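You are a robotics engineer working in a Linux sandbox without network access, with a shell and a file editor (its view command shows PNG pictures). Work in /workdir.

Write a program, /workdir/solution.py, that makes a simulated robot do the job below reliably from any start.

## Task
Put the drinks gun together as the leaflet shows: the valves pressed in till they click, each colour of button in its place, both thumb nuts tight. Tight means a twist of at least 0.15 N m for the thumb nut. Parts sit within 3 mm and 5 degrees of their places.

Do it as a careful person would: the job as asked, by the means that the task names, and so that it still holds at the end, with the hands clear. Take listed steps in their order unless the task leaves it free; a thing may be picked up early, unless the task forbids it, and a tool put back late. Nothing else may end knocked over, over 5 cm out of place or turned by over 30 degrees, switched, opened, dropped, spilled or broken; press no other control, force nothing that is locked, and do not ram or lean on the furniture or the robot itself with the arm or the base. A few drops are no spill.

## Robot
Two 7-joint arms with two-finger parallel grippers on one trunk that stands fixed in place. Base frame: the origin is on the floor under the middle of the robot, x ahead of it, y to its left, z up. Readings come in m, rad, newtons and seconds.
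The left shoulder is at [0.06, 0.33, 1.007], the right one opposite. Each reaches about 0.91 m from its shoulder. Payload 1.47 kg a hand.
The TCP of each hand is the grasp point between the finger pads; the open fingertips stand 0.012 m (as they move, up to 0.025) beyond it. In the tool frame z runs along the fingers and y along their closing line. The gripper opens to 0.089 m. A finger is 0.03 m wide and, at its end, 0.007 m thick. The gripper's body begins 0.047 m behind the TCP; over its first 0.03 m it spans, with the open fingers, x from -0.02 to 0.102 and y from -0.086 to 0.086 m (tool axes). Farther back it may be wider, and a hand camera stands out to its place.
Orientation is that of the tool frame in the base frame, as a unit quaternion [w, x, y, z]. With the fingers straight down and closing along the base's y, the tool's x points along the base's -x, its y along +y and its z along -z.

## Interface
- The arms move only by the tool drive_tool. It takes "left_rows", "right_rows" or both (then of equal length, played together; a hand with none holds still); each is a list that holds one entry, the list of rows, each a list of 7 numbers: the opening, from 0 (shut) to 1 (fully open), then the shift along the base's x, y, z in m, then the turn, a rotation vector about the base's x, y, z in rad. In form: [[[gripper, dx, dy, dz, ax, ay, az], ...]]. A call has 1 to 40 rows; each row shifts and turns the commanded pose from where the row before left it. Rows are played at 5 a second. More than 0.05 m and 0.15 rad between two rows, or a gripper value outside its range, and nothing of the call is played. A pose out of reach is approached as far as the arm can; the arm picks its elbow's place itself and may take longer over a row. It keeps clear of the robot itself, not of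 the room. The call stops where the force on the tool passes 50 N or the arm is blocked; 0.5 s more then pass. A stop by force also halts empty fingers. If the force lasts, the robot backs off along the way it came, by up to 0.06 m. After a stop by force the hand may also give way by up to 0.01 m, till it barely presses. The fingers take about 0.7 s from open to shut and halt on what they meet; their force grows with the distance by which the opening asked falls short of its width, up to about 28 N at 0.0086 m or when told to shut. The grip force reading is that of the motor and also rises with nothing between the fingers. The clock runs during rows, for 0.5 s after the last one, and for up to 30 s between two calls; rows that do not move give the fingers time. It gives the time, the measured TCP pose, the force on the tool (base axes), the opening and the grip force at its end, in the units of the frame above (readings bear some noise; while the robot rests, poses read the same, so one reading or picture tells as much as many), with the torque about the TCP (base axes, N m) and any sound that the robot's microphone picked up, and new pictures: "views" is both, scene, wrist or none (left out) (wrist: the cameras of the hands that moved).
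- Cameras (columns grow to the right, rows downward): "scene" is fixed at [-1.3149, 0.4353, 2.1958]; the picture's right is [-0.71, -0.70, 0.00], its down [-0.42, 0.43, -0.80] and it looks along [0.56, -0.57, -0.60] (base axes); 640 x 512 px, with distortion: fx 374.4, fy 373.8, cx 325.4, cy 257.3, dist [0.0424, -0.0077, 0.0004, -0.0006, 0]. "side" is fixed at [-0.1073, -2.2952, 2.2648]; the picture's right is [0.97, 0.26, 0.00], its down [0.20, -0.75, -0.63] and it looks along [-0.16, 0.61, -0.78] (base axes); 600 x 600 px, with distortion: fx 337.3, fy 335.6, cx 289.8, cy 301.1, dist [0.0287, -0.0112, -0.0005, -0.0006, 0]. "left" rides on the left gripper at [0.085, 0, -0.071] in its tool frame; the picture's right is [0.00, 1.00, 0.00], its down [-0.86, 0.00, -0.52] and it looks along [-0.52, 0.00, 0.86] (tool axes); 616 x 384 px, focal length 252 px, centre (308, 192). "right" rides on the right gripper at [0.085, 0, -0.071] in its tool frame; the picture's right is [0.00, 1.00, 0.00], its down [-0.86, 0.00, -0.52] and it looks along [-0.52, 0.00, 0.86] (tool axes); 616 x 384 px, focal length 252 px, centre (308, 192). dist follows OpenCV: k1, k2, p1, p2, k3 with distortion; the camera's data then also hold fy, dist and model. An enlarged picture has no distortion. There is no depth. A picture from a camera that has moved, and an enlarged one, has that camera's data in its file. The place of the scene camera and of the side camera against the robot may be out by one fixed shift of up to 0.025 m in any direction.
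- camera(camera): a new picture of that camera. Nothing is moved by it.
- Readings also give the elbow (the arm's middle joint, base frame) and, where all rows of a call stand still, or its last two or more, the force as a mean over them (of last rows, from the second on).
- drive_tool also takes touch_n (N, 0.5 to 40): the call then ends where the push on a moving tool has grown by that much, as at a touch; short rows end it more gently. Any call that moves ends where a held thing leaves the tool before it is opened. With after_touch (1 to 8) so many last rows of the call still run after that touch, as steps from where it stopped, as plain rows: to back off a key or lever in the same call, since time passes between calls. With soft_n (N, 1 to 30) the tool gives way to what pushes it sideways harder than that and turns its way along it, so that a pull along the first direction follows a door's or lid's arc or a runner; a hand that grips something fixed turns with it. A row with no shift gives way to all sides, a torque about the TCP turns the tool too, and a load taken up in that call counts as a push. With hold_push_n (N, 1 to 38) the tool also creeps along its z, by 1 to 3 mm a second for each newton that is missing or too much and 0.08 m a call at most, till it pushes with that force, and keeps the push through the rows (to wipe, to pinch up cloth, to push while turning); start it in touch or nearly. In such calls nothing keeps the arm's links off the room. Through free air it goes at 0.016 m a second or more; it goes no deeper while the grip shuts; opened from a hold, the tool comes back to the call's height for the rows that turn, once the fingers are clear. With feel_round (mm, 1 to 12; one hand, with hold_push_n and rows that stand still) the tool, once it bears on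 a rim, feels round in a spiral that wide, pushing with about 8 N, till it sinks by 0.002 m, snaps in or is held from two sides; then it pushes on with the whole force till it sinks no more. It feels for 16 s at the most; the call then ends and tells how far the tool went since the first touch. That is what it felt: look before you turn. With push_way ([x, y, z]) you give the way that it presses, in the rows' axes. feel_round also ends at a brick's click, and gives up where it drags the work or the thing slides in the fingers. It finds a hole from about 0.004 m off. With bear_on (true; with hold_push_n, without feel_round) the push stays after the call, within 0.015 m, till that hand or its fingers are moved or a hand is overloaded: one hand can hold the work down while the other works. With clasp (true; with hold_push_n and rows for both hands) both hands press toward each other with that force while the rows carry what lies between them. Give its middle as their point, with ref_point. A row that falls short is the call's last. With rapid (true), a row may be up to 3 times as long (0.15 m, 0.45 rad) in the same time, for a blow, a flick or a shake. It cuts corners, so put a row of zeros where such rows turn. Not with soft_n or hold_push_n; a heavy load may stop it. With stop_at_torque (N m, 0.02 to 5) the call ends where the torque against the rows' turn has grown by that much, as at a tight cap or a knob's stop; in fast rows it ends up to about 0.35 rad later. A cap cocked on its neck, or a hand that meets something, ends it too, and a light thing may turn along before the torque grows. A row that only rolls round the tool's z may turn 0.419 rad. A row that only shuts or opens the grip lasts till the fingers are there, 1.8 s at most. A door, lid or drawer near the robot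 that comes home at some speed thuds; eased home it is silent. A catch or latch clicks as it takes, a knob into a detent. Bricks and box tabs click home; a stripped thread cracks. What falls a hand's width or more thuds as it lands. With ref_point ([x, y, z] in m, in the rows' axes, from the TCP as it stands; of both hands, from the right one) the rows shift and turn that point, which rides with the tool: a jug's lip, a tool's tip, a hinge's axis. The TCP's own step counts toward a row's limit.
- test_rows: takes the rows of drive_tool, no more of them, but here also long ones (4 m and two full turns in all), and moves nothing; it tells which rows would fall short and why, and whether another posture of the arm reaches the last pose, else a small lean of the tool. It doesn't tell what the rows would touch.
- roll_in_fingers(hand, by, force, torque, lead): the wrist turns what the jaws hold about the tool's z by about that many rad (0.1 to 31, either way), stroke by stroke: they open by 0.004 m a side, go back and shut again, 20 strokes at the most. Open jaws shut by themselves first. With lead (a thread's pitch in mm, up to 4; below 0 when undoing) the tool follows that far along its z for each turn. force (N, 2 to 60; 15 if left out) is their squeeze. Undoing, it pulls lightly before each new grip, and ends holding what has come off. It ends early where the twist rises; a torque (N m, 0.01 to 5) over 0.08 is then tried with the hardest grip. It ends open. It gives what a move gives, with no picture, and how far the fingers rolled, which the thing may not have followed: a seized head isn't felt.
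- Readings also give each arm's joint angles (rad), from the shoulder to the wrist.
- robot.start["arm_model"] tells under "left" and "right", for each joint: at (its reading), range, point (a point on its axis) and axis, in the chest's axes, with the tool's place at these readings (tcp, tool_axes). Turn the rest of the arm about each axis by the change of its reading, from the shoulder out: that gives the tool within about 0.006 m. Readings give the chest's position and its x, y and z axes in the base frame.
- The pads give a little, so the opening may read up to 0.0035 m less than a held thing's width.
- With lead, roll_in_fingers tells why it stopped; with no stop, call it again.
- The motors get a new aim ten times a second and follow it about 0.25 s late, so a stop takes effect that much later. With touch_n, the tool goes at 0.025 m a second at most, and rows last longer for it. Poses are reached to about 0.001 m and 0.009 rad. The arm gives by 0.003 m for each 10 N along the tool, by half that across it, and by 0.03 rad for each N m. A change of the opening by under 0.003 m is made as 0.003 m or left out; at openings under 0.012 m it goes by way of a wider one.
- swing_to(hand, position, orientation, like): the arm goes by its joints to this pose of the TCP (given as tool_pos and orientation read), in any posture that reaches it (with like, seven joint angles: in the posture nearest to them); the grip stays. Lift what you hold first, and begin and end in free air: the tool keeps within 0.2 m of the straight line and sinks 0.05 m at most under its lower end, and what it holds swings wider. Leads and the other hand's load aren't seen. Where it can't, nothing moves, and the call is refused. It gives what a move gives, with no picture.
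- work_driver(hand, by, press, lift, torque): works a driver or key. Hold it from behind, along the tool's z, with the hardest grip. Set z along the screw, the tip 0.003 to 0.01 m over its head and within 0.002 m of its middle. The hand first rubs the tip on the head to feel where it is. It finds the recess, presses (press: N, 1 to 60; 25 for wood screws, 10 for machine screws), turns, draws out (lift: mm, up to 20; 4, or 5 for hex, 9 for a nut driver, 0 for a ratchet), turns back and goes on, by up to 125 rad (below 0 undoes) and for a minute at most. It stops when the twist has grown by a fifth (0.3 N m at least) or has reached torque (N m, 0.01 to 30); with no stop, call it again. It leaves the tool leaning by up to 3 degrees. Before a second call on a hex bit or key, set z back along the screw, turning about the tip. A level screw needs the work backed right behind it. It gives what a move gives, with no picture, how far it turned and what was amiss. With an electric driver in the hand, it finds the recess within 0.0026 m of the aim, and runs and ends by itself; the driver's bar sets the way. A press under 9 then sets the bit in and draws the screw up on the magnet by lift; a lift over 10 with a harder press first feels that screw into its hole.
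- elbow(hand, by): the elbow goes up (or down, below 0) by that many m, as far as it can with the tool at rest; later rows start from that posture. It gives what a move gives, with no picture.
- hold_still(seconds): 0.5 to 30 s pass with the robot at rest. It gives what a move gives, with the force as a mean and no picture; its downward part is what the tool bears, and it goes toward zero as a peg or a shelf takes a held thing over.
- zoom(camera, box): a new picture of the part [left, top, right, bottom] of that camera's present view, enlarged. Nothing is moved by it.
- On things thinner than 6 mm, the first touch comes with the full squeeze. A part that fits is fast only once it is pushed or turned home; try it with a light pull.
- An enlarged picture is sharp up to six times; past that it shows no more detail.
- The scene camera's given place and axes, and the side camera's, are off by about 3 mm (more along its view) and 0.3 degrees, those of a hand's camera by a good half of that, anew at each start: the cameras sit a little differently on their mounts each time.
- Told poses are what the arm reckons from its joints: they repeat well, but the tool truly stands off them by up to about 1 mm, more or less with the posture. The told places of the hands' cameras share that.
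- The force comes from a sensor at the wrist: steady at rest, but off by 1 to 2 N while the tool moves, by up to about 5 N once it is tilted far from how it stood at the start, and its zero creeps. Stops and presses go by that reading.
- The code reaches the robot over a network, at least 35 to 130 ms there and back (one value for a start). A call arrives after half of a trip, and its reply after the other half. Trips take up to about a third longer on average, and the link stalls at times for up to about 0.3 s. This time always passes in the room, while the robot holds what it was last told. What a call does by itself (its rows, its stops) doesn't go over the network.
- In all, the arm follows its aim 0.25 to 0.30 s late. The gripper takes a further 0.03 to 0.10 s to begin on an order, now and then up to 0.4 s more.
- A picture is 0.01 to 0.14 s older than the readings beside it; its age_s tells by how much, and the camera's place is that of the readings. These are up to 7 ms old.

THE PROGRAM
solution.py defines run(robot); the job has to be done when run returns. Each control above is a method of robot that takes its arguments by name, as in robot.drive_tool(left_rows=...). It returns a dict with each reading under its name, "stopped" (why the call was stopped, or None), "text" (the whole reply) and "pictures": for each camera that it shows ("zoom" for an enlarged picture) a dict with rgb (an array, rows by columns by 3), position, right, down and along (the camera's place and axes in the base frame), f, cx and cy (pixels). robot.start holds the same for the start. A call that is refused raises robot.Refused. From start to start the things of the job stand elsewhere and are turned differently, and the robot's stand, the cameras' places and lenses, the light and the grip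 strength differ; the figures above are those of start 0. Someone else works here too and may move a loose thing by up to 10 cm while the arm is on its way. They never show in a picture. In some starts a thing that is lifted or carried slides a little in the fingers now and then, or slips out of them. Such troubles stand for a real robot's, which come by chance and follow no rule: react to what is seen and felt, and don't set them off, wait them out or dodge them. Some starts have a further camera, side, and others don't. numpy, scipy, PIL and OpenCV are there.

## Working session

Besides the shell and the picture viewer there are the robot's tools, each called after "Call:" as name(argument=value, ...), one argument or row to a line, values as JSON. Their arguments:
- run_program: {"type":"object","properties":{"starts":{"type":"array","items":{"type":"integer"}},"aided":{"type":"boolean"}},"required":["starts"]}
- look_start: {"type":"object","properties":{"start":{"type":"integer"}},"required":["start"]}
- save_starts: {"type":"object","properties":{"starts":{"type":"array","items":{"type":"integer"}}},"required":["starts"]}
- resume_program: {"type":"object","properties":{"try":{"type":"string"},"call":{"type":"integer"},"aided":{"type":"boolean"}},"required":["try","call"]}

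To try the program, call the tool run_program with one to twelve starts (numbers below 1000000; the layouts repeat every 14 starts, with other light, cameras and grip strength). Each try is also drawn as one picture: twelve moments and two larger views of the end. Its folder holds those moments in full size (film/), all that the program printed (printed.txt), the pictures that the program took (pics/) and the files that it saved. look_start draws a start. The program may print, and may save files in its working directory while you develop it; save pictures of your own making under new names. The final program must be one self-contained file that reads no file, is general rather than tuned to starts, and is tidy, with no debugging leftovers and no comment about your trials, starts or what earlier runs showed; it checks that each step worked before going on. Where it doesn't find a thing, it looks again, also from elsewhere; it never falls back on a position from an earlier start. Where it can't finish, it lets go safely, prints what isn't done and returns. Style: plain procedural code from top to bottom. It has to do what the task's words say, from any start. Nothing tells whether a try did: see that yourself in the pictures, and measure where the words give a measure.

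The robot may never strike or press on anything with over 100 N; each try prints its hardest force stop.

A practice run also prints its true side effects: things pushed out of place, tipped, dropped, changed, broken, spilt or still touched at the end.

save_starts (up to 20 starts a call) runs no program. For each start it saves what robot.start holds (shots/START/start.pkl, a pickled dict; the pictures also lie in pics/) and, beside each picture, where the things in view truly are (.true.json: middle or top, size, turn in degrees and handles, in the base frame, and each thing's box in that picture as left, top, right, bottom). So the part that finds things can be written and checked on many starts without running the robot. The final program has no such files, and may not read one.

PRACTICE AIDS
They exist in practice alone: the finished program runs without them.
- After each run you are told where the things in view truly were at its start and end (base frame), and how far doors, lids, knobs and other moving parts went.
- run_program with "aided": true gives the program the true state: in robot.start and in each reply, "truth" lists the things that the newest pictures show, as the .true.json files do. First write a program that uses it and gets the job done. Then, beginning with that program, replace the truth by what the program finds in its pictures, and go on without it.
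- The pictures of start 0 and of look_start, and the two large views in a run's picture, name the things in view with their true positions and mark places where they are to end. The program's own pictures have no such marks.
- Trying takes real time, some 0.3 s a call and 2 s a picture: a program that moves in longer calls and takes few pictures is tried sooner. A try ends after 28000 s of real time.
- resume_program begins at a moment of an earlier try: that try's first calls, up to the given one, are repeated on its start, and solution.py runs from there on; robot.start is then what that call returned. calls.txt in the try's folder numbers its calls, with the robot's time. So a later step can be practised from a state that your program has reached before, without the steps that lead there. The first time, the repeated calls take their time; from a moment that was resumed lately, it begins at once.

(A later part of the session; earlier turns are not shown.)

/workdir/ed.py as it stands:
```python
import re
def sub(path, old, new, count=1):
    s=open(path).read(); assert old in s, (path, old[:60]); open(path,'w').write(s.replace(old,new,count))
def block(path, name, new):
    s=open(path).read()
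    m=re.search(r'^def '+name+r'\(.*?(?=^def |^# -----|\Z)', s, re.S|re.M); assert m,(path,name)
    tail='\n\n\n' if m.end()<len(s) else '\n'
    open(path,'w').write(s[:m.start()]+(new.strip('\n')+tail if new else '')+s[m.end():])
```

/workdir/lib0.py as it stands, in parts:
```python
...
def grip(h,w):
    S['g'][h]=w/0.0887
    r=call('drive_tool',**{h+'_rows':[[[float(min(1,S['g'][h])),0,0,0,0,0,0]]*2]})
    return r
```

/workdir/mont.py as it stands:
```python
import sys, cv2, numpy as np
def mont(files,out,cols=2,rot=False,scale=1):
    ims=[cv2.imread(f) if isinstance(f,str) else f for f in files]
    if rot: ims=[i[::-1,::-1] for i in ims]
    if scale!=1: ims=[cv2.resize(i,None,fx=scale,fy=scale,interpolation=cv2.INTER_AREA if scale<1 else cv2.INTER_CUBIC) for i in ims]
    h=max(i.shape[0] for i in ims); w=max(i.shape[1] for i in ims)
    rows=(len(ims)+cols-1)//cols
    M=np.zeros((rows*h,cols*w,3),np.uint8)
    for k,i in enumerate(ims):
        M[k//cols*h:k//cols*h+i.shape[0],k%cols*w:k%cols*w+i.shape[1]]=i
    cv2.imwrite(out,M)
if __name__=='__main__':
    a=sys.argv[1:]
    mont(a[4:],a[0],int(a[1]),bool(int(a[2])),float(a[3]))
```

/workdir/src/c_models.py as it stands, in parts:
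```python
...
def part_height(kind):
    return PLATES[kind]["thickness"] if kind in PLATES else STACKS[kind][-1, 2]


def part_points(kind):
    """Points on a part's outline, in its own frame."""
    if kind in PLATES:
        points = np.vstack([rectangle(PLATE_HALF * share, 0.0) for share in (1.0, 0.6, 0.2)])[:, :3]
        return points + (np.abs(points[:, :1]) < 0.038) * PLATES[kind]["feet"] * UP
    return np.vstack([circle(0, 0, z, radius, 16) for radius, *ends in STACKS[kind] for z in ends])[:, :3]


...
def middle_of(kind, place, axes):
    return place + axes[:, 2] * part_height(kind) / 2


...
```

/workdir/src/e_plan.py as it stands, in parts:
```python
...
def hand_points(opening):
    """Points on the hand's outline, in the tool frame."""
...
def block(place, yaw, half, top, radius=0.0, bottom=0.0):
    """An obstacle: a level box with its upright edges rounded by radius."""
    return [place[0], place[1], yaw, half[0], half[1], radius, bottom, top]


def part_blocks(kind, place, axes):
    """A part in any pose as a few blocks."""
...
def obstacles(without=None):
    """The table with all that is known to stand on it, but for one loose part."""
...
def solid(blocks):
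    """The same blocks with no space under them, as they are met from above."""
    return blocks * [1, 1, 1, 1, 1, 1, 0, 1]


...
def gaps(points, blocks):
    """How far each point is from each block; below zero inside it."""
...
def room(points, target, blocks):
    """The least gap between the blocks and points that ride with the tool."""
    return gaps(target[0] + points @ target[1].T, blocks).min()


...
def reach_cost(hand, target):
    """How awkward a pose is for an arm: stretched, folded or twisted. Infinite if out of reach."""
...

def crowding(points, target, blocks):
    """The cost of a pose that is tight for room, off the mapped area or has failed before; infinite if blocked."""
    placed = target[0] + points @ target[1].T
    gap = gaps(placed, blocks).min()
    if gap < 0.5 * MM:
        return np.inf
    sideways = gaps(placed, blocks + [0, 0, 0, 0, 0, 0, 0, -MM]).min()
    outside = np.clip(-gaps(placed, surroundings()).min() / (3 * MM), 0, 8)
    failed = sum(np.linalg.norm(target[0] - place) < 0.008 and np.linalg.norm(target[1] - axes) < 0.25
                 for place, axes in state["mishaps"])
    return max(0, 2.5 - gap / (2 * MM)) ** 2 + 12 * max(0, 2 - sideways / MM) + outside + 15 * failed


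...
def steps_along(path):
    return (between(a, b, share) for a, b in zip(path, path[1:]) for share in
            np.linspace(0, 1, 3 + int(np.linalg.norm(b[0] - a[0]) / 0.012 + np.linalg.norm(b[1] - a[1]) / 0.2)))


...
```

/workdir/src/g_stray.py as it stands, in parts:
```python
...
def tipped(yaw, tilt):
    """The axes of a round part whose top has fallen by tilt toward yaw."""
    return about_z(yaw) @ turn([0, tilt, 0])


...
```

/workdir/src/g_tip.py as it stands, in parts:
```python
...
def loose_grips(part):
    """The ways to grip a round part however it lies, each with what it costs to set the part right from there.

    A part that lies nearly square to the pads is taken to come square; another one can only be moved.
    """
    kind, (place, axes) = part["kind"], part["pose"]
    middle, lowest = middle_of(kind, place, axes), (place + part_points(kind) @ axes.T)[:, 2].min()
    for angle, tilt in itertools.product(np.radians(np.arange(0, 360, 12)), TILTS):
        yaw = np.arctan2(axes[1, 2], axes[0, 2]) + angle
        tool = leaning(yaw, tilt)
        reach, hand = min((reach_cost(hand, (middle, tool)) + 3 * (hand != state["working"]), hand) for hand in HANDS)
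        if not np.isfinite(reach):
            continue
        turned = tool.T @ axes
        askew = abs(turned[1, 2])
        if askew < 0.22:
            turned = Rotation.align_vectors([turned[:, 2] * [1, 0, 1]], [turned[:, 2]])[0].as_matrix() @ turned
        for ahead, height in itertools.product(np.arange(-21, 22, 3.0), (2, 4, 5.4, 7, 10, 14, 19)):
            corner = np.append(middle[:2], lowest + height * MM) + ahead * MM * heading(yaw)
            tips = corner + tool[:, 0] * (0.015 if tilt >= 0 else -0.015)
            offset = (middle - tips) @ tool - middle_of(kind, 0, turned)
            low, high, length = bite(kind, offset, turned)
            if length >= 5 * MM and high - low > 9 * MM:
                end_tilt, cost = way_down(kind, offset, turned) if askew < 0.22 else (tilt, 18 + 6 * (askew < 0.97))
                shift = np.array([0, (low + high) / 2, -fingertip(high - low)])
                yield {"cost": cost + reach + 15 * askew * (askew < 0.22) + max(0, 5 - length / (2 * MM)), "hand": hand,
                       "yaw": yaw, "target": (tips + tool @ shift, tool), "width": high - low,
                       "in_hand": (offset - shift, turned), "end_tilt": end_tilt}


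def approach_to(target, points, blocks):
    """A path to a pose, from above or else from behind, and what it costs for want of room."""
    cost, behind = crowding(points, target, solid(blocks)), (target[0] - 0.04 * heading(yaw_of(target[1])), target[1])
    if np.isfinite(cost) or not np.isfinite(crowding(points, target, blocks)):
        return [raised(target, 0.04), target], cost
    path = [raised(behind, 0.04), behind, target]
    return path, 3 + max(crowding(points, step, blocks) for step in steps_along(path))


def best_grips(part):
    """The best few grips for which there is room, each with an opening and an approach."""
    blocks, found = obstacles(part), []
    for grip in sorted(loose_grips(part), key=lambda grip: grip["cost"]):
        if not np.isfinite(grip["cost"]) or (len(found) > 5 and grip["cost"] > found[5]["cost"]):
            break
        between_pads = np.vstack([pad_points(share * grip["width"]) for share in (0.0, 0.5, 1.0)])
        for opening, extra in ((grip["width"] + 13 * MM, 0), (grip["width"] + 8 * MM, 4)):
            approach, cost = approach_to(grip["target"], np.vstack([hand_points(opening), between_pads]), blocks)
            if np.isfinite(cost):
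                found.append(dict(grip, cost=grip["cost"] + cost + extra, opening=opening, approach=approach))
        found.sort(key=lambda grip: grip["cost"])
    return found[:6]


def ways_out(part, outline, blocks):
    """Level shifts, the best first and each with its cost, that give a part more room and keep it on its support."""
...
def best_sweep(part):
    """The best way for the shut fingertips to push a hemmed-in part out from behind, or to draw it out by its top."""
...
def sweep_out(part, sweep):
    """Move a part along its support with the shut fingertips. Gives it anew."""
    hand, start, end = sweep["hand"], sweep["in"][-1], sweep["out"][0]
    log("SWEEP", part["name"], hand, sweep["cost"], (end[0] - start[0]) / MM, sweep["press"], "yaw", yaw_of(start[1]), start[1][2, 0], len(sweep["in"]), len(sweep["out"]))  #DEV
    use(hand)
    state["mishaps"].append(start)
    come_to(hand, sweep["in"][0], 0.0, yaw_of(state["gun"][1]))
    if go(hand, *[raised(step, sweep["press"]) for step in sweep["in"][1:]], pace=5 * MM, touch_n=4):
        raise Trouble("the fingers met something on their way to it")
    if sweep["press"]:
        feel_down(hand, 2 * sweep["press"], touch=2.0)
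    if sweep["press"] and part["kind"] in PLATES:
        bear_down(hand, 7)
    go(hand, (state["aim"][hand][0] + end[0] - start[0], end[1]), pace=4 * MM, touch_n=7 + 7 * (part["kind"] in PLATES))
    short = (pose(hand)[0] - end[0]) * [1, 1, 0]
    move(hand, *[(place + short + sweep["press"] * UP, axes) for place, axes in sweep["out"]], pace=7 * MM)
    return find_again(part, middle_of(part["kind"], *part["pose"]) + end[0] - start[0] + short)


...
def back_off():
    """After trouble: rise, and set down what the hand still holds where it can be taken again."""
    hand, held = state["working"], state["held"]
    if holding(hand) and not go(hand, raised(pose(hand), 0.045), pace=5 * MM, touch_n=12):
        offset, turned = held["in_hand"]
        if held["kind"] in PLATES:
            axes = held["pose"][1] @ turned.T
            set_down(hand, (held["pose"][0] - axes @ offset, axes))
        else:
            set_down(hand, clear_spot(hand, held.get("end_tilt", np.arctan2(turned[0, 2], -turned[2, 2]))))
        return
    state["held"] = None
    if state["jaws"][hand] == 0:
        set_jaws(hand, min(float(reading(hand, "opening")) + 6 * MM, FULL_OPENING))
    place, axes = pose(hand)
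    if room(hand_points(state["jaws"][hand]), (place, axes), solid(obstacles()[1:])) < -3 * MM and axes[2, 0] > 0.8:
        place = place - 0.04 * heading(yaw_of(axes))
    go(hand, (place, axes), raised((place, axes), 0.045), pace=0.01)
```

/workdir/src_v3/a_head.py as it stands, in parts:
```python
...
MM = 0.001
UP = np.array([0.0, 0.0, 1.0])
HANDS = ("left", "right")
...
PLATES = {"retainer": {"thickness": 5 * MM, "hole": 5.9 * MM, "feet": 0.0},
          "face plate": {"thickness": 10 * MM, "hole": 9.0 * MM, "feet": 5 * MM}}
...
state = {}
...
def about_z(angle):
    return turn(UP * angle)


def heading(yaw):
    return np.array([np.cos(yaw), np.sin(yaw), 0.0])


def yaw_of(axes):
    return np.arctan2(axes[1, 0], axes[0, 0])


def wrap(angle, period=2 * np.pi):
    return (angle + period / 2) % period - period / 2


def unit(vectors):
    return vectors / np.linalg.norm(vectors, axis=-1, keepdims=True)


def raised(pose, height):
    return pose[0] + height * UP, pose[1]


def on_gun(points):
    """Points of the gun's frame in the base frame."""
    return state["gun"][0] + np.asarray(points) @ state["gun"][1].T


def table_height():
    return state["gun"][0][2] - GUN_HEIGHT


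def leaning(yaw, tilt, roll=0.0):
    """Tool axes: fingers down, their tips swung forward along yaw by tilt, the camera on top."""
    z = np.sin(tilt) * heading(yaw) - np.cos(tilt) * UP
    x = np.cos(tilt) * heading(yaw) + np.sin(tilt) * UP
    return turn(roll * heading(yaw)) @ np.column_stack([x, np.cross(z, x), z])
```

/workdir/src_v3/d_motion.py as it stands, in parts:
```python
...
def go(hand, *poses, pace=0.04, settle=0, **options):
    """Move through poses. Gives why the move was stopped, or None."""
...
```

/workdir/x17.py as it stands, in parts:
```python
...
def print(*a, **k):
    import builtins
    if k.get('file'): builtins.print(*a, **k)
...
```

View /workdir/pics/m.png

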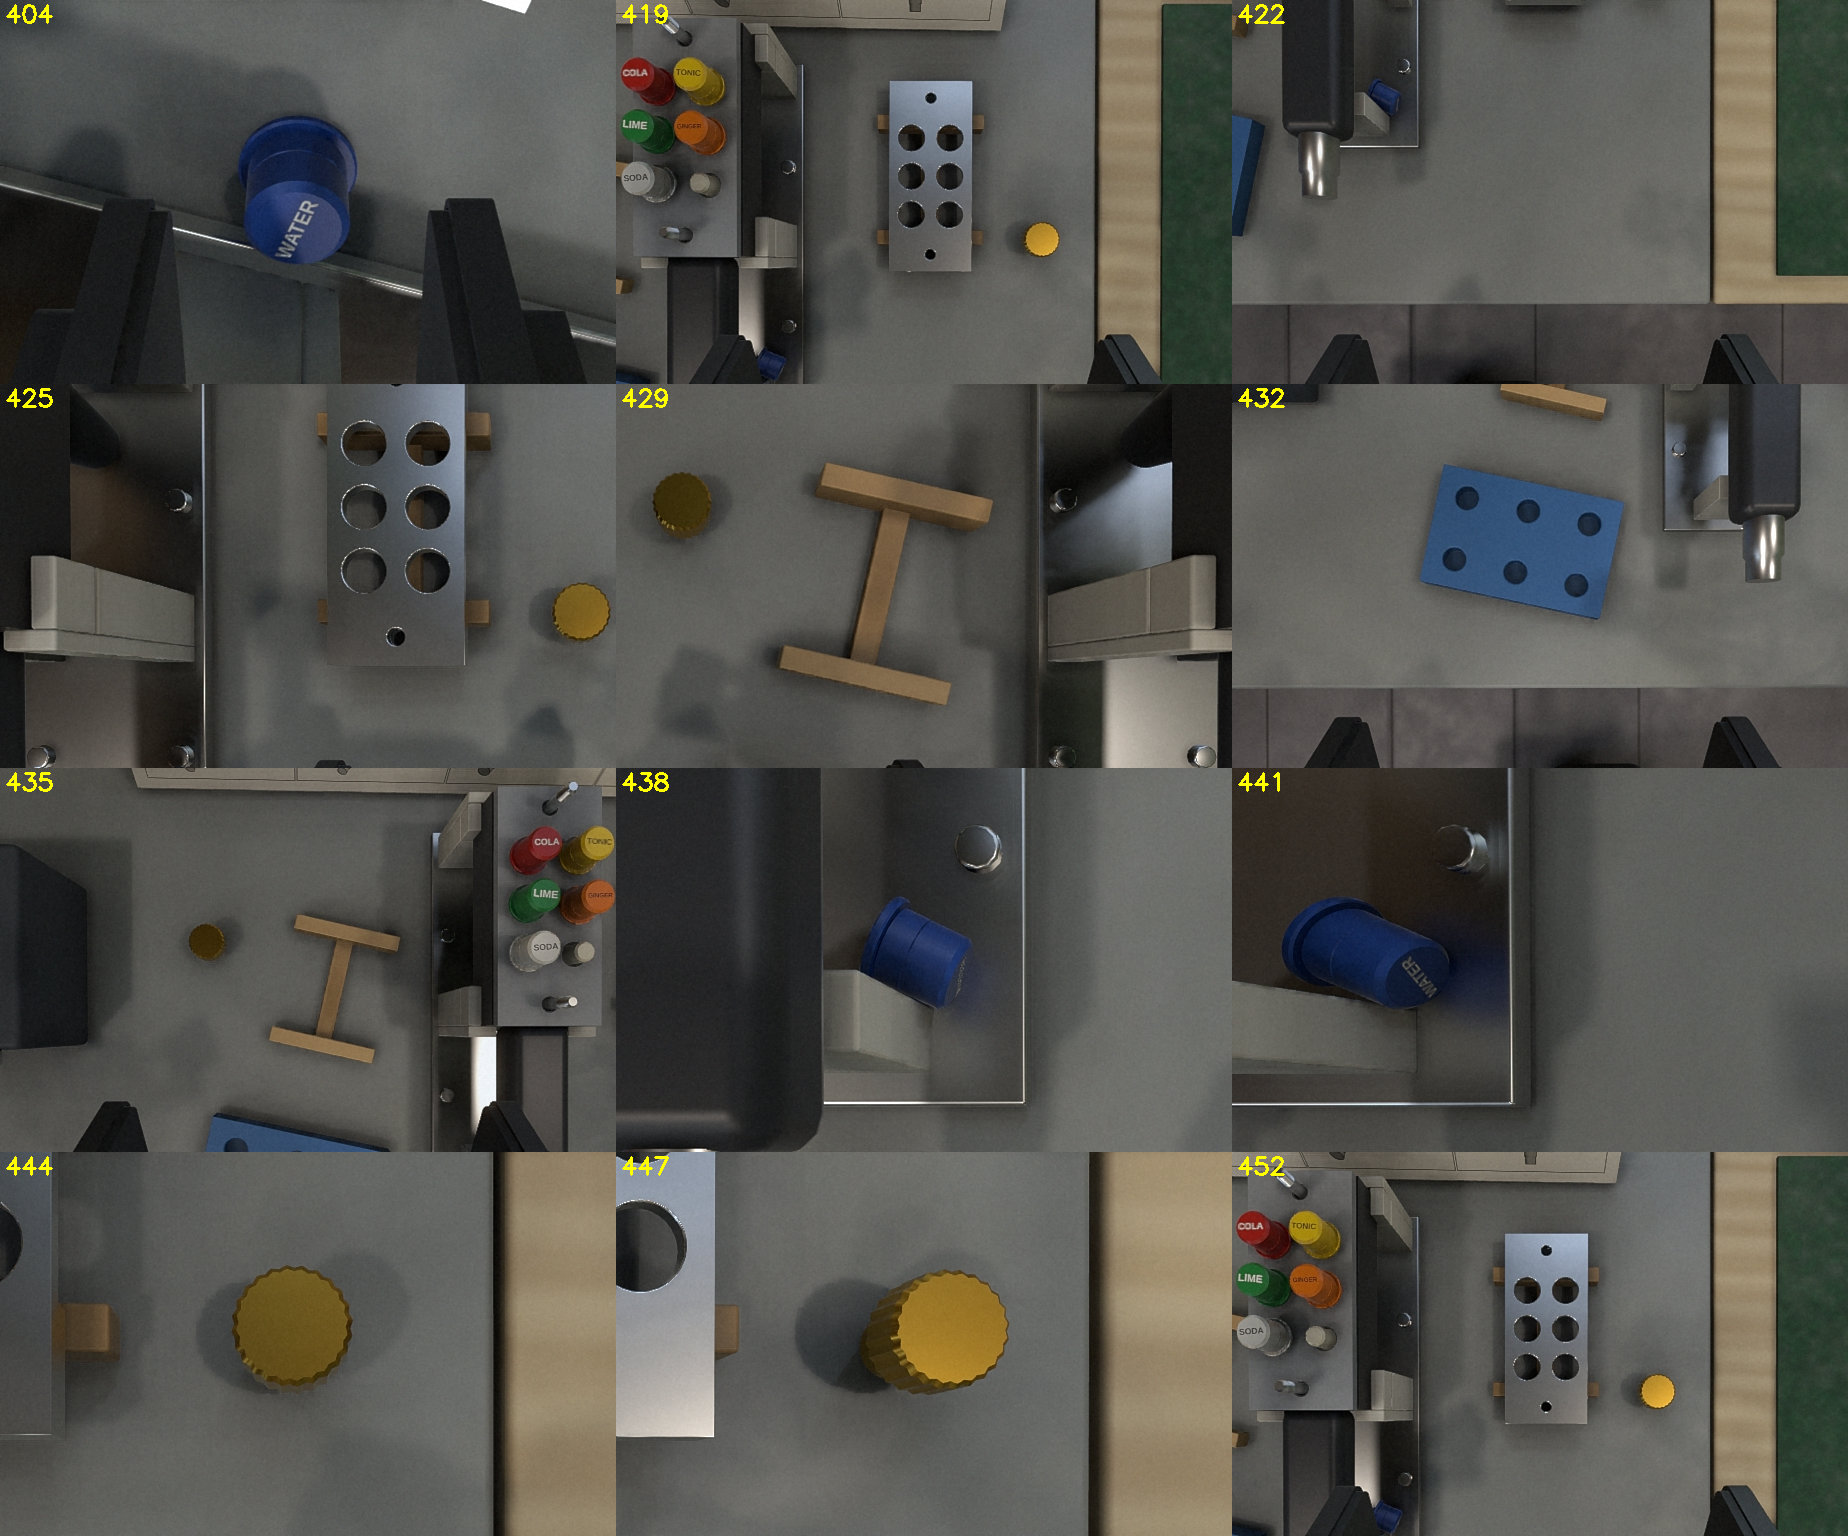

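```bash
cd /workdir && cat > t25.py <<'EOF'
from dev import *
import sys,time
log=lambda *a: None
def load(f):
    d=pickle.load(open(f,'rb')); d=d[1] if isinstance(d,tuple) else d
    state.update(d); state['mishaps']=[]
def rel(p): return (p-state['gun'][0])@state['gun'][1]/MM
def lying(kind,x,y,yaw,level):
    tilt={'button':np.pi/2+0.095,'valve':np.pi/2,'nut':np.pi/2-0.41}[kind]
    axes=state['gun'][1]@tipped(yaw,tilt)
    place=on_gun([x*MM,y*MM,0])-middle_of(kind,0,axes)
    place[2]+=level-(place+part_points(kind)@axes.T)[:,2].min()
    return place,axes
def decide(part):
    grips=best_grips(part); least=min([np.inf]+[g['cost'] for g in grips])
    sweep=best_sweep(part) if least>22 else None
    if sweep and sweep['cost']<least: return 'sweep',sweep
    if grips: return 'grip',grips[0]
    return None,None
def cases():
    for f in ['027_start10/hard211','027_start10/hard359','027_start12/hard554','027_start12/hard704','027_start3/hard434','027_start3/hard582','027_start8/hard352','027_start8/hard506','028_start6/hard657']:
        load(f'runs/{f}.pkl')
        for p in state['loose']:
            if 'sure' in p: yield f,p
    load('runs/033_start47/cp_b12.pkl')
    state['loose']=[p for p in state['loose'] if p['name']!='blue button']
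    p={'kind':'button','name':'blue button','pose':lying('button',-135,-20,np.radians(-118),table_height()+4.5*MM)}
    state['loose'].append(p); yield '61',p
if __name__=='__main__':
    for f,p in cases():
        t=time.time(); k,a=decide(p)
        print(f,p['name'],rel(middle_of(p['kind'],*p['pose'])),p['pose'][1][:,2],k,a and round(a['cost'],1),(a['out'][0][0]-a['in'][-1][0])/MM if k=='sweep' else '',round(time.time()-t,1))
EOF
python3 t25.py; for r in runs/027* runs/028*; do echo $r $(grep -c DROP $r/log.txt) $(grep FAILED $r/log.txt); done
```

```text
027_start10/hard211 valve [-210.97   99.81  -66.49] [ 0.91 -0.41 -0.01] grip 12.0  1.7
027_start10/hard359 valve [-209.85   99.66  -66.21] [0.74 0.67 0.02] grip 12.0  1.8
027_start12/hard554 blue button [-132.44  -63.23  -65.  ] [0. 0. 1.] grip 0.3  6.3
027_start12/hard554 red button [ -83.72 -150.02  -65.  ] [0. 0. 1.] grip 0.0  1.7
027_start12/hard554 valve [-110.24 -201.13  -66.49] [ 0.97  0.25 -0.02] grip 12.0  1.4
027_start12/hard704 blue button [-132.44  -63.23  -65.  ] [0. 0. 1.] grip 0.3  6.4
027_start12/hard704 red button [ -83.72 -150.02  -65.  ] [0. 0. 1.] grip 0.0  1.7
027_start12/hard704 valve [-109.55 -199.83  -66.5 ] [ 0.97  0.23 -0.01] grip 12.0  1.4
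027_start3/hard434 blue button [-116.22 -218.6   -65.  ] [0. 0. 1.] grip 0.3  1.9
027_start3/hard434 valve [-211.19   99.28  -66.5 ] [ 0.92 -0.4  -0.01] grip 12.0  1.8
027_start3/hard582 blue button [-116.22 -218.6   -65.  ] [0. 0. 1.] grip 0.3  1.9
027_start3/hard582 valve [-210.68  100.23  -66.49] [ 0.92 -0.4  -0.02] grip 12.0  1.8
027_start8/hard352 valve [-235.33  149.74  -66.48] [ 0.95 -0.31 -0.06] grip 12.0  1.7
027_start8/hard506 valve [-235.52  151.32  -66.49] [ 0.68  0.73 -0.01] grip 12.0  1.7
runs/027_start10 1 [359] FAILED valve
runs/027_start12 2 [704] FAILED valve
runs/027_start13 4 [1721] FAILED valve
runs/027_start2 3 [1206] FAILED valve
runs/027_start3 2 [582] FAILED valve
runs/027_start8 2 [506] FAILED valve
runs/028_start1 5
runs/028_start4 4
runs/028_start5 1 [559] FAILED retainer
runs/028_start6 3 [677] FAILED retainerTraceback (most recent call last):
  File "/workdir/t25.py", line 31, in <module>
    t=time.time(); k,a=decide(p)
                       ~~~~~~^^^
  File "/workdir/t25.py", line 15, in decide
    grips=best_grips(part); least=min([np.inf]+[g['cost'] for g in grips])
  File "/workdir/src/g_tip.py", line 84, in best_grips
    for grip in sorted(loose_grips(part), key=lambda grip: grip["cost"]):
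                ~~~~~~^^^^^^^^^^^^^^^^^^^^^^^^^^^^^^^^^^^^^^^^^^^^^^^^^^
  File "/workdir/src/g_tip.py", line 63, in loose_grips
    low, high, length = bite(kind, offset, turned)
                        ~~~~^^^^^^^^^^^^^^^^^^^^^^
  File "/workdir/src/g_tip.py", line 14, in bite
    radii = STACKS[kind][np.searchsorted(STACKS[kind][:, 2], heights), 0]
            ~~~~~~^^^^^^
KeyError: 'retainer'
```

```bash
cd /workdir && sed -i "s/,'028_start6\/hard657'\]/]/; s/for f in \['027_start10.*\]:/for f in []:/" t25.py && cat > t26.py <<'EOF'
from t25 import *
import multiprocessing as mp
def make(i):
    rng=np.random.default_rng(i)
    kind=('button','valve','nut')[i%3]
    load(f"runs/033_start{(47,43,50,44)[i//3%4]}/cp_b{ {'valve':3,'button':10,'nut':14}[kind]}.pkl")
    while True:
        x,y=rng.uniform(-175,80),rng.uniform(-52,52)
        level=table_height()+4.5*MM*(abs(y)<41 and -165<x<71)
        pose_=lying(kind,x,y,rng.uniform(0,2*np.pi),level)
        if gaps(pose_[0]+part_points(kind)@pose_[1].T,obstacles()).min()>-0.6*MM: break
    p={'kind':kind,'name':'blue button' if kind=='button' else kind,'pose':pose_}
    state['loose'].append(p); return p
def work(i):
    p=make(i); kind=p['kind']; c=rel(middle_of(kind,*p['pose'])); ax=p['pose'][1][:,2]; t=time.time(); hist=[]
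    for step in range(5):
        k,a=decide(p); hist.append(k)
        if k!='sweep': break
        shift=a.get('shift',a['out'][0][0]-a['in'][-1][0]); state['mishaps'].append(a['in'][-1])
        place,axes=p['pose']; place=place+shift*[1,1,0]
        m=rel(middle_of(kind,place,axes))
        place[2]+=table_height()+4.5*MM*(abs(m[1])<43 and -167<m[0]<73)-(place+part_points(kind)@axes.T)[:,2].min()
        p['pose']=place,axes
    return i,kind,c,np.degrees(np.arctan2(ax[1],ax[0])),hist,time.time()-t
if __name__=='__main__':
    ids=range(int(sys.argv[1])) if len(sys.argv)==2 else [int(a) for a in sys.argv[2:]]
    with mp.Pool(2) as pool: res=pool.map(work,ids,chunksize=1)
    bad=[r for r in res if r[4][-1]!='grip']
    for r in sorted(bad,key=lambda r:r[2][0]): print(r[0],r[1],np.round(r[2][:2]),round(r[3]),r[4],round(r[5],1))
    print('bad',len(bad),'of',len(res),'direct',sum(r[4]==['grip'] for r in res),'mean t',np.mean([r[5] for r in res]),'max',max(r[5] for r in res))
    print(*[r[0] for r in bad])
EOF
python3 t25.py; time OMP_NUM_THREADS=1 python3 t26.py 120
```

```text
61 blue button [-135.    -20.    -60.21] [-0.46 -0.88 -0.09] None None  32.3
Still running in the background as job /tmp/bash_jobs.1000/ed4f543b2770 (pid 8306).
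```

```bash
cd /tmp/bash_jobs.1000/ed4f543b2770 && cat rc 2>/dev/null; cat stdout stderr; ps aux | grep t26 | head -4
```

```text
0
61 blue button [-135.    -20.    -60.21] [-0.46 -0.88 -0.09] None None  32.3
119 nut [-138.   27.] 9 [None] 34.7
89 nut [-130.   -1.] -19 [None] 34.6
12 button [-129.  -16.] 83 [None] 36.1
36 button [-129.  -11.] -38 [None] 32.1
87 button [-124.   24.] 115 [None] 36.3
44 nut [-123.  -21.] -8 [None] 34.6
118 valve [-120.    3.] 13 [None] 26.3
54 button [-118.    2.] 29 [None] 36.0
30 button [-115.   -7.] 33 [None] 32.6
98 nut [-112.  -11.] 152 [None] 37.1
71 nut [-110.    3.] -86 ['sweep', None] 78.6
33 button [-110.    9.] 129 [None] 37.3
20 nut [-104.   -4.] 44 [None] 36.2
99 button [-102.    6.] 168 [None] 34.4
78 button [-101.    0.] 173 [None] 33.4
67 valve [-99.  10.] 155 [None] 25.7
102 button [-99.  19.] 167 [None] 32.5
39 button [-97.   8.] -75 [None] 33.4
83 nut [-97. -16.] 89 [None] 36.3
32 nut [-93.  19.] -10 [None] 29.1
24 button [-91. -10.] -153 [None] 31.0
109 valve [-90.  10.] 70 [None] 25.9
77 nut [-90. -19.] 141 [None] 31.1
35 nut [-89.  -4.] -23 [None] 30.1
16 valve [-86.  13.] 8 [None] 19.6
117 button [-83.   1.] 109 [None] 32.0
63 button [-81. -22.] 149 [None] 26.7
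17 nut [-81. -30.] 139 [None] 28.6
90 button [-80.  19.] -173 [None] 25.0
61 valve [-80.  28.] -119 [None] 18.7
45 button [-29.   3.] -85 [None] 13.3
10 valve [-28.  26.] -62 [None] 8.9
69 button [-27.   3.] -49 [None] 13.2
59 nut [-25.  34.] 42 [None] 14.8
101 nut [-24. -21.] -28 [None] 15.2
53 nut [-22.  13.] 66 [None] 14.5
62 nut [-20.  26.] -79 [None] 14.9
81 button [-19.  -6.] -179 [None] 12.3
86 nut [-18. -34.] -138 [None] 14.0
52 valve [-18.   8.] -173 [None] 7.9
19 valve [-17.  -7.] 159 [None] 8.3
79 valve [-17.   1.] -137 [None] 8.8
49 valve [-16.  16.] 5 [None] 8.2
38 nut [-16.  14.] 70 [None] 13.1
66 button [-16.  -3.] -54 [None] 13.8
115 valve [-15.  -9.] 78 [None] 10.3
26 nut [-13. -34.] -160 [None] 13.3
0 button [-13. -24.] 15 [None] 11.7
110 nut [-12.  -6.] -103 [None] 14.9
107 nut [-10.  -2.] -179 [None] 15.4
84 button [-10. -23.] 102 [None] 12.3
22 valve [-8. -4.] -5 [None] 8.0
74 nut [-4.  7.] -171 [None] 13.6
57 button [-1. -3.] -57 [None] 11.0
88 valve [ 1. 17.] 44 [None] 7.8
23 nut [ 2. 15.] 46 [None] 10.7
48 button [ 2. 16.] -49 [None] 11.4
3 button [  3. -22.] 1 [None] 10.0
27 button [  3. -19.] 44 [None] 9.4
37 valve [ 5. 17.] 25 [None] 6.7
114 button [ 11. -37.] 156 [None] 8.4
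96 button [11. 24.] -162 [None] 10.0
40 valve [ 11. -40.] 39 ['sweep', None] 7.5
47 nut [14. 26.] 168 [None] 11.4
42 button [19. 30.] 46 [None] 8.6
14 nut [19. 22.] 168 [None] 10.4
9 button [23. 22.] -30 [None] 8.4
64 valve [25. 34.] 11 [None] 5.5
50 nut [26. 35.] -163 [None] 9.9
75 button [26. 29.] 159 [None] 8.4
4 valve [ 29. -34.] -46 [None] 5.3
5 nut [30. 32.] -174 [None] 9.7
41 nut [36. 36.] 126 [None] 8.8
55 valve [37. 39.] 79 ['sweep', 'sweep', None] 9.7
82 valve [79. 37.] 78 [None] 2.5
bad 75 of 120 direct 29 mean t 19.083381646871565 max 78.60977935791016
0 3 4 5 9 10 12 14 16 17 19 20 22 23 24 26 27 30 32 33 35 36 37 38 39 40 41 42 44 45 47 48 49 50 52 53 54 55 57 59 61 62 63 64 66 67 69 71 74 75 77 78 79 81 82 83 84 86 87 88 89 90 96 98 99 101 102 107 109 110 114 115 117 118 119

real	19m11.458s
user	31m53.912s
sys	6m3.019s
agent     8454  0.0  0.0   4320  2640 ?        S    02:49   0:00 grep t26
```

```bash
cd /workdir && cat > t27.py <<'EOF'
import glob,re,numpy as np
rows=[]
for r in sorted(glob.glob('runs/0*')):
    try: L=open(r+'/log.txt').read().split('\n')
    except: continue
    st=int(r.split('start')[1]); G,yaw=((524,544.5),np.pi/4) if st%14==13 else ((755,15),0)
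    pend=None
    for l in L:
        m=re.search(r'TROUBLE (.*?) (dropped|the part slipped|it would not go)',l)
        if m and 'plate' not in m[1] and 'retainer' not in m[1]:
            if pend: rows.append((r,*pend,None))
            pend=(m[1],m[2])
        m=re.search(r'locate (.*?) \[[^]]*\] \[([^]]*)\] \[([^]]*)\] (\S+) gap (\S+) (\w+)',l)
        if m and pend and m[1]==pend[0] and float(m[4])>0.42 and m[6]=='False':
            p=np.array(m[2].split(),float); d=p[:2]-G
            rows.append((r,*pend,(round(d[0]*np.cos(yaw)+d[1]*np.sin(yaw)),round(d[1]*np.cos(yaw)-d[0]*np.sin(yaw)),round(p[2]-730),round(float(m[3].split()[2]),2)))); pend=None
        if 'CHECKPOINT' in l and pend: pend=None
    if pend: rows.append((r,*pend,None))
for x in rows:
    p=x[3]; print(x[0][5:],x[1],x[2][:9],p,'BASE' if p and abs(p[1])<45 and -170<p[0]<75 and p[2]<30 else '')
print(len(rows))
EOF
python3 t27.py
```

```text
021_start17 yellow button the part  None 
023_start19 nut the part  None 
026_start39 orange button the part  (2, -13, 85, -0.94) 
027_start10 valve dropped (-8, 51, 7, -0.05) 
027_start12 valve dropped (-44, 60, 5, 0.01) 
027_start12 valve dropped (-53, -145, 4, 0.01) 
027_start12 valve the part  (-60, -142, 5, -0.04) 
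027_start13 valve dropped (-105, 82, 15, 1.0) 
027_start13 valve dropped (-94, 87, 14, 1.0) 
027_start13 valve dropped (-25, 13, 84, 1.0) 
027_start2 valve dropped (-65, 58, 6, -0.04) 
027_start2 valve dropped (12, -53, 7, -0.32) 
027_start2 valve dropped (6, -6, 79, 0.03) 
027_start2 valve the part  None 
027_start3 valve dropped (-21, 157, 5, 0.02) 
027_start3 valve dropped (25, -22, 80, 0.27) 
027_start8 valve dropped (27, -9, 80, -0.07) 
027_start8 valve dropped (3, 6, 79, -0.03) 
028_start1 green button dropped (-195, -113, 9, -0.08) 
028_start1 green button the part  (-150, -53, 9, 0.2) 
028_start1 orange button dropped (-127, -123, 10, -0.14) 
028_start1 nut the part  (40, -225, 11, -1.0) 
028_start1 nut dropped (-126, -152, 11, -1.0) 
028_start1 nut dropped (50, -1, 106, 1.0) 
028_start4 yellow button dropped (-94, -149, 8, 1.0) 
028_start4 nut dropped (4, -171, 14, 0.8) 
028_start6 valve dropped (-22, -22, 90, 1.0) 
028_start6 valve dropped (-109, 165, 7, -0.0) 
033_start40 valve it would  (-126, -155, 16, 1.0) 
033_start46 nut the part  (-5, 183, 9, 0.37) 
033_start48 orange button the part  (-113, -221, 10, -0.09) 
033_start51 valve the part  (-89, 106, 7, -0.01) 
32
```

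```bash
cd /workdir && cp -r src src_v4 && python3 - <<'EOF'
from ed import sub, block
block('src/g_tip.py','approach_to','''
def approach_to(target, yaw, points, blocks):
    """A path to a pose, from above or else level along yaw, and what it costs for want of room."""
    cost, behind = crowding(points, target, solid(blocks)), (target[0] - 0.04 * heading(yaw), target[1])
    if np.isfinite(cost) or not np.isfinite(crowding(points, target, blocks)):
        return [raised(target, 0.04), target], cost
    path = [raised(behind, 0.04), behind, target]
    return path, 3 + max(crowding(points, step, blocks) for step in steps_along(path))
''')
sub('src/g_tip.py','''            approach, cost = approach_to(grip["target"], np.vstack([hand_points(opening), between_pads]), blocks)
''','''            points = np.vstack([hand_points(opening), between_pads])
            approach, cost = approach_to(grip["target"], grip["yaw"], points, blocks)
''')
block('src/g_tip.py','best_sweep','''
def sweep_postures(place):
    """The cost, hand, yaw and tool axes of the postures that reach a place; rolled, the fingers fit lower gaps."""
    found = []
    for yaw, tilt in itertools.product(np.radians(np.arange(0, 360, 15)), (0, 0.3, 0.6, 0.9, 1.15)):
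        reach, hand = easier_hand((place, leaning(yaw, tilt)))
        for roll in np.radians((0, 45, -45, 90, -90) if tilt > 0.5 else (0,)):
            if np.isfinite(reach):
                found.append((reach + 3 * tilt + 4 * abs(roll), hand, yaw, leaning(yaw, tilt) @ about_z(roll)))
    return sorted(found, key=lambda posture: posture[0])


def crowns_of(part):
    """The highest points of a part, by which a fingertip can draw it along."""
    kind, (place, axes) = part["kind"], part["pose"]
    if kind in PLATES:
        face = [[x, y, part_height(kind)] for x in (-0.012, 0.012) for y in (-0.02, 0, 0.02)]
        return place + np.array(face) @ axes.T
    crowns = np.array(part_blocks(kind, place, axes))[:, [0, 1, -1]]
    return crowns[crowns[:, 2] > crowns[:, 2].max() - 3 * MM]


def best_sweep(part):
    """The best way for the shut fingertips to push a hemmed-in part out from behind, or to draw it out by its top."""
    (place, axes), blocks, points, best = part["pose"], obstacles(part), hand_points(0.0), {"cost": np.inf}
    outline, crowns = place + part_points(part["kind"]) @ axes.T, crowns_of(part)
    low = np.append(outline.mean(axis=0)[:2], outline[:, 2].min() + min(3.5 * MM, 0.4 * part_height(part["kind"])))
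    shifts = ways_out(part, outline, blocks)
    for effort, hand, yaw, tool in sweep_postures(low):
        placed, entries = points @ tool.T, {}
        tip = placed[placed[:, 2] < placed[:, 2].min() + 0.1 * MM].mean(axis=0)
        front = (placed + low - tip)[placed[:, 2] + low[2] - tip[2] < crowns[:, 2].min()]
        for cost, shift in shifts:
            way = unit(shift)
            back = (front @ way).max(initial=low @ way) - (outline @ way).min() + 3 * MM
            askew = abs(wrap(np.arctan2(way[1], way[0]) - yaw, np.pi / 2))
            rolling = np.linalg.norm(np.cross(shift, axes[:, 2])) * (abs(axes[2, 2]) < 0.9)
            strokes = [(20 * askew, low - tip - back * way, shift + 3 * MM * way, 0.0)] * bool(askew < 0.3)
            strokes += [(0, crown - tip + 3 * MM * UP, shift, 3 * MM) for crown in crowns if rolling < 0.015]
            for extra, start, stroke, press in strokes:
                total, key = effort + cost + extra + 200 * rolling, tuple(start.round(4))
                if total < best["cost"] and key not in entries:
                    entries[key] = approach_to((start, tool), yaw, points, blocks)
                if total >= best["cost"] or total + entries[key][1] >= best["cost"]:
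                    continue
                way_back, leaving = approach_to((start + stroke, tool), yaw, points, blocks)
                midway = crowding(points, (start + stroke / 2 - press * UP, tool), blocks)
                total += max(entries[key][1], leaving, midway) + reach_cost(hand, (start + stroke, leaning(yaw, np.arccos(-tool[2, 2])))) / 2
                if total < best["cost"]:
                    best = {"cost": total, "hand": hand, "in": entries[key][0], "out": way_back[::-1], "press": press}
    return best
''')
sub('src/g_tip.py','''        reach, hand = min((reach_cost(hand, (middle, tool)) + 3 * (hand != state["working"]), hand) for hand in HANDS)
''','''        reach, hand = easier_hand((middle, tool))
''')
sub('src/e_plan.py','''def crowding(''','''def easier_hand(target):
    """The least cost of reaching a pose and the hand that has it; changing hands counts a little."""
    return min((reach_cost(hand, target) + 3 * (hand != state["working"]), hand) for hand in HANDS)


def crowding(''')
sub('src/g_tip.py','''    if go(hand, *[raised(step, sweep["press"]) for step in sweep["in"][1:]], pace=5 * MM, touch_n=4):''','''    if go(hand, *sweep["in"][1:], pace=5 * MM, touch_n=4):''')
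sub('src/g_tip.py','''    go(hand, (state["aim"][hand][0] + end[0] - start[0], end[1]), pace=4 * MM''','''    go(hand, (state["aim"][hand][0] + end[0] - start[0], end[1]), pace=4 * MM''')
sub('src/g_tip.py','''(place + short + sweep["press"] * UP, axes) for''','''(place + short, axes) for''')
sub('src/g_tip.py','''and axes[2, 0] > 0.8:
        place = place - 0.04 * heading(yaw_of(axes))''','''and axes[2, 2] > -0.85:
        place = place - 0.04 * unit(axes[:, 2] * [1, 1, 0])''')
EOF
cat > t28.py <<'EOF'
from t26 import *
def one(i):
    p=make(i); kind=p['kind']; c=rel(middle_of(kind,*p['pose'])); ax=p['pose'][1][:,2]; t=time.time()
    a=best_sweep(p); s=''
    if np.isfinite(a['cost']):
        T=a['in'][-1][1]
        s=f"{a['cost']:.0f} {a['hand']} {np.round((a['out'][0][0]-a['in'][-1][0])[:2]/MM)} press {a['press']} z {T[:,2]} x {T[:,0]}"
    return c[0],f"{i} {kind} {np.round(c[:2])} {np.degrees(np.arctan2(ax[1],ax[0])):.0f} {s} t {time.time()-t:.0f}",bool(s)
if __name__=='__main__':
    with mp.Pool(2) as pool: res=pool.map(one,[int(a) for a in sys.argv[1:]],chunksize=1)
    for r in sorted(res):
        if r[2]: print(r[1])
    print('none:',' | '.join(' '.join(r[1].split()[1:-2]) for r in sorted(res) if not r[2]))
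    print(sum(r[2] for r in res),'of',len(res))
EOF
export OMP_NUM_THREADS=1 MALLOC_TRIM_THRESHOLD_=1000000000 MALLOC_MMAP_THRESHOLD_=1000000000; python3 t25.py; time python3 t28.py 0 3 4 5 9 10 12 14 16 17 19 20 22 23 24 26 27 30 32 33 35 36 37 38 39 40 41 42 44 45 47 48 49 50 52 53 54 55 57 59 61 62 63 64 66 67 69 71 74 75 77 78 79 81 82 83 84 86 87 88 89 90 96 98 99 101 102 107 109 110 114 115 117 118 119
```

```text
61 blue button [-135.    -20.    -60.21] [-0.46 -0.88 -0.09] None None  23.7
89 nut [-130.   -1.] -19 52 right [ 7. 13.] press 0.0 z [ 0.65  0.65 -0.41] x [-0.3   0.7   0.65] t 4
87 button [-124.   24.] 115 52 left [-15.  26.] press 0.003 z [-0.   -0.78 -0.62] x [-1.  0.  0.] t 5
54 button [-118.    2.] 29 72 left [  4. -14.] press 0.0 z [-0.   -0.91 -0.41] x [-0.   -0.41  0.91] t 6
71 nut [-110.    3.] -86 43 right [-7. 13.] press 0.0 z [ 0.79  0.46 -0.41] x [0.35 0.2  0.91] t 4
35 nut [-89.  -4.] -23 68 right [ 0. 23.] press 0.0 z [ 0.24  0.88 -0.41] x [0.11 0.39 0.91] t 5
17 nut [-81. -30.] 139 60 right [ -3. -12.] press 0.003 z [ 0.    0.78 -0.62] x [1. 0. 0.] t 3
59 nut [-25.  34.] 42 60 left [ 5. 19.] press 0.003 z [-0.   -0.78 -0.62] x [-1.  0.  0.] t 3
86 nut [-18. -34.] -138 63 right [ -5. -19.] press 0.003 z [ 0.    0.78 -0.62] x [1. 0. 0.] t 3
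114 button [ 11. -37.] 156 35 right [10. -6.] press 0.003 z [ 0.55  0.55 -0.62] x [ 0.81 -0.19  0.55] t 1
40 valve [ 11. -40.] 39 31 right [-8. -8.] press 0.003 z [ 0.65  0.65 -0.41] x [0.29 0.29 0.91] t 0
64 valve [25. 34.] 11 56 left [ 3. 12.] press 0.003 z [ 0.2  -0.76 -0.62] x [-0.97 -0.26  0.  ] t 2
55 valve [37. 39.] 79 34 left [ 0. 12.] press 0.003 z [ 0.65 -0.65 -0.41] x [ 0.29 -0.29  0.91] t 1
82 valve [79. 37.] 78 30 left [ 0. 45.] press 0.003 z [ 0.65 -0.65 -0.41] x [ 0.29 -0.29  0.91] t 0
none: nut [-138. 27.] 9 | button [-129. -16.] 83 | button [-129. -11.] -38 | nut [-123. -21.] -8 | valve [-120. 3.] 13 | button [-115. -7.] 33 | nut [-112. -11.] 152 | button [-110. 9.] 129 | nut [-104. -4.] 44 | button [-102. 6.] 168 | button [-101. 0.] 173 | valve [-99. 10.] 155 | button [-99. 19.] 167 | button [-97. 8.] -75 | nut [-97. -16.] 89 | nut [-93. 19.] -10 | button [-91. -10.] -153 | valve [-90. 10.] 70 | nut [-90. -19.] 141 | valve [-86. 13.] 8 | button [-83. 1.] 109 | button [-81. -22.] 149 | button [-80. 19.] -173 | valve [-80. 28.] -119 | button [-29. 3.] -85 | valve [-28. 26.] -62 | button [-27. 3.] -49 | nut [-24. -21.] -28 | nut [-22. 13.] 66 | nut [-20. 26.] -79 | button [-19. -6.] -179 | valve [-18. 8.] -173 | valve [-17. -7.] 159 | valve [-17. 1.] -137 | valve [-16. 16.] 5 | nut [-16. 14.] 70 | button [-16. -3.] -54 | valve [-15. -9.] 78 | nut [-13. -34.] -160 | button [-13. -24.] 15 | nut [-12. -6.] -103 | nut [-10. -2.] -179 | button [-10. -23.] 102 | valve [-8. -4.] -5 | nut [-4. 7.] -171 | button [-1. -3.] -57 | valve [ 1. 17.] 44 | nut [ 2. 15.] 46 | button [ 2. 16.] -49 | button [ 3. -22.] 1 | button [ 3. -19.] 44 | valve [ 5. 17.] 25 | button [11. 24.] -162 | nut [14. 26.] 168 | button [19. 30.] 46 | nut [19. 22.] 168 | button [23. 22.] -30 | nut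 [26. 35.] -163 | button [26. 29.] 159 | valve [ 29. -34.] -46 | nut [30. 32.] -174 | nut [36. 36.] 126
13 of 75
real	2m8.317s
user	4m13.612s
sys	0m0.074s
```

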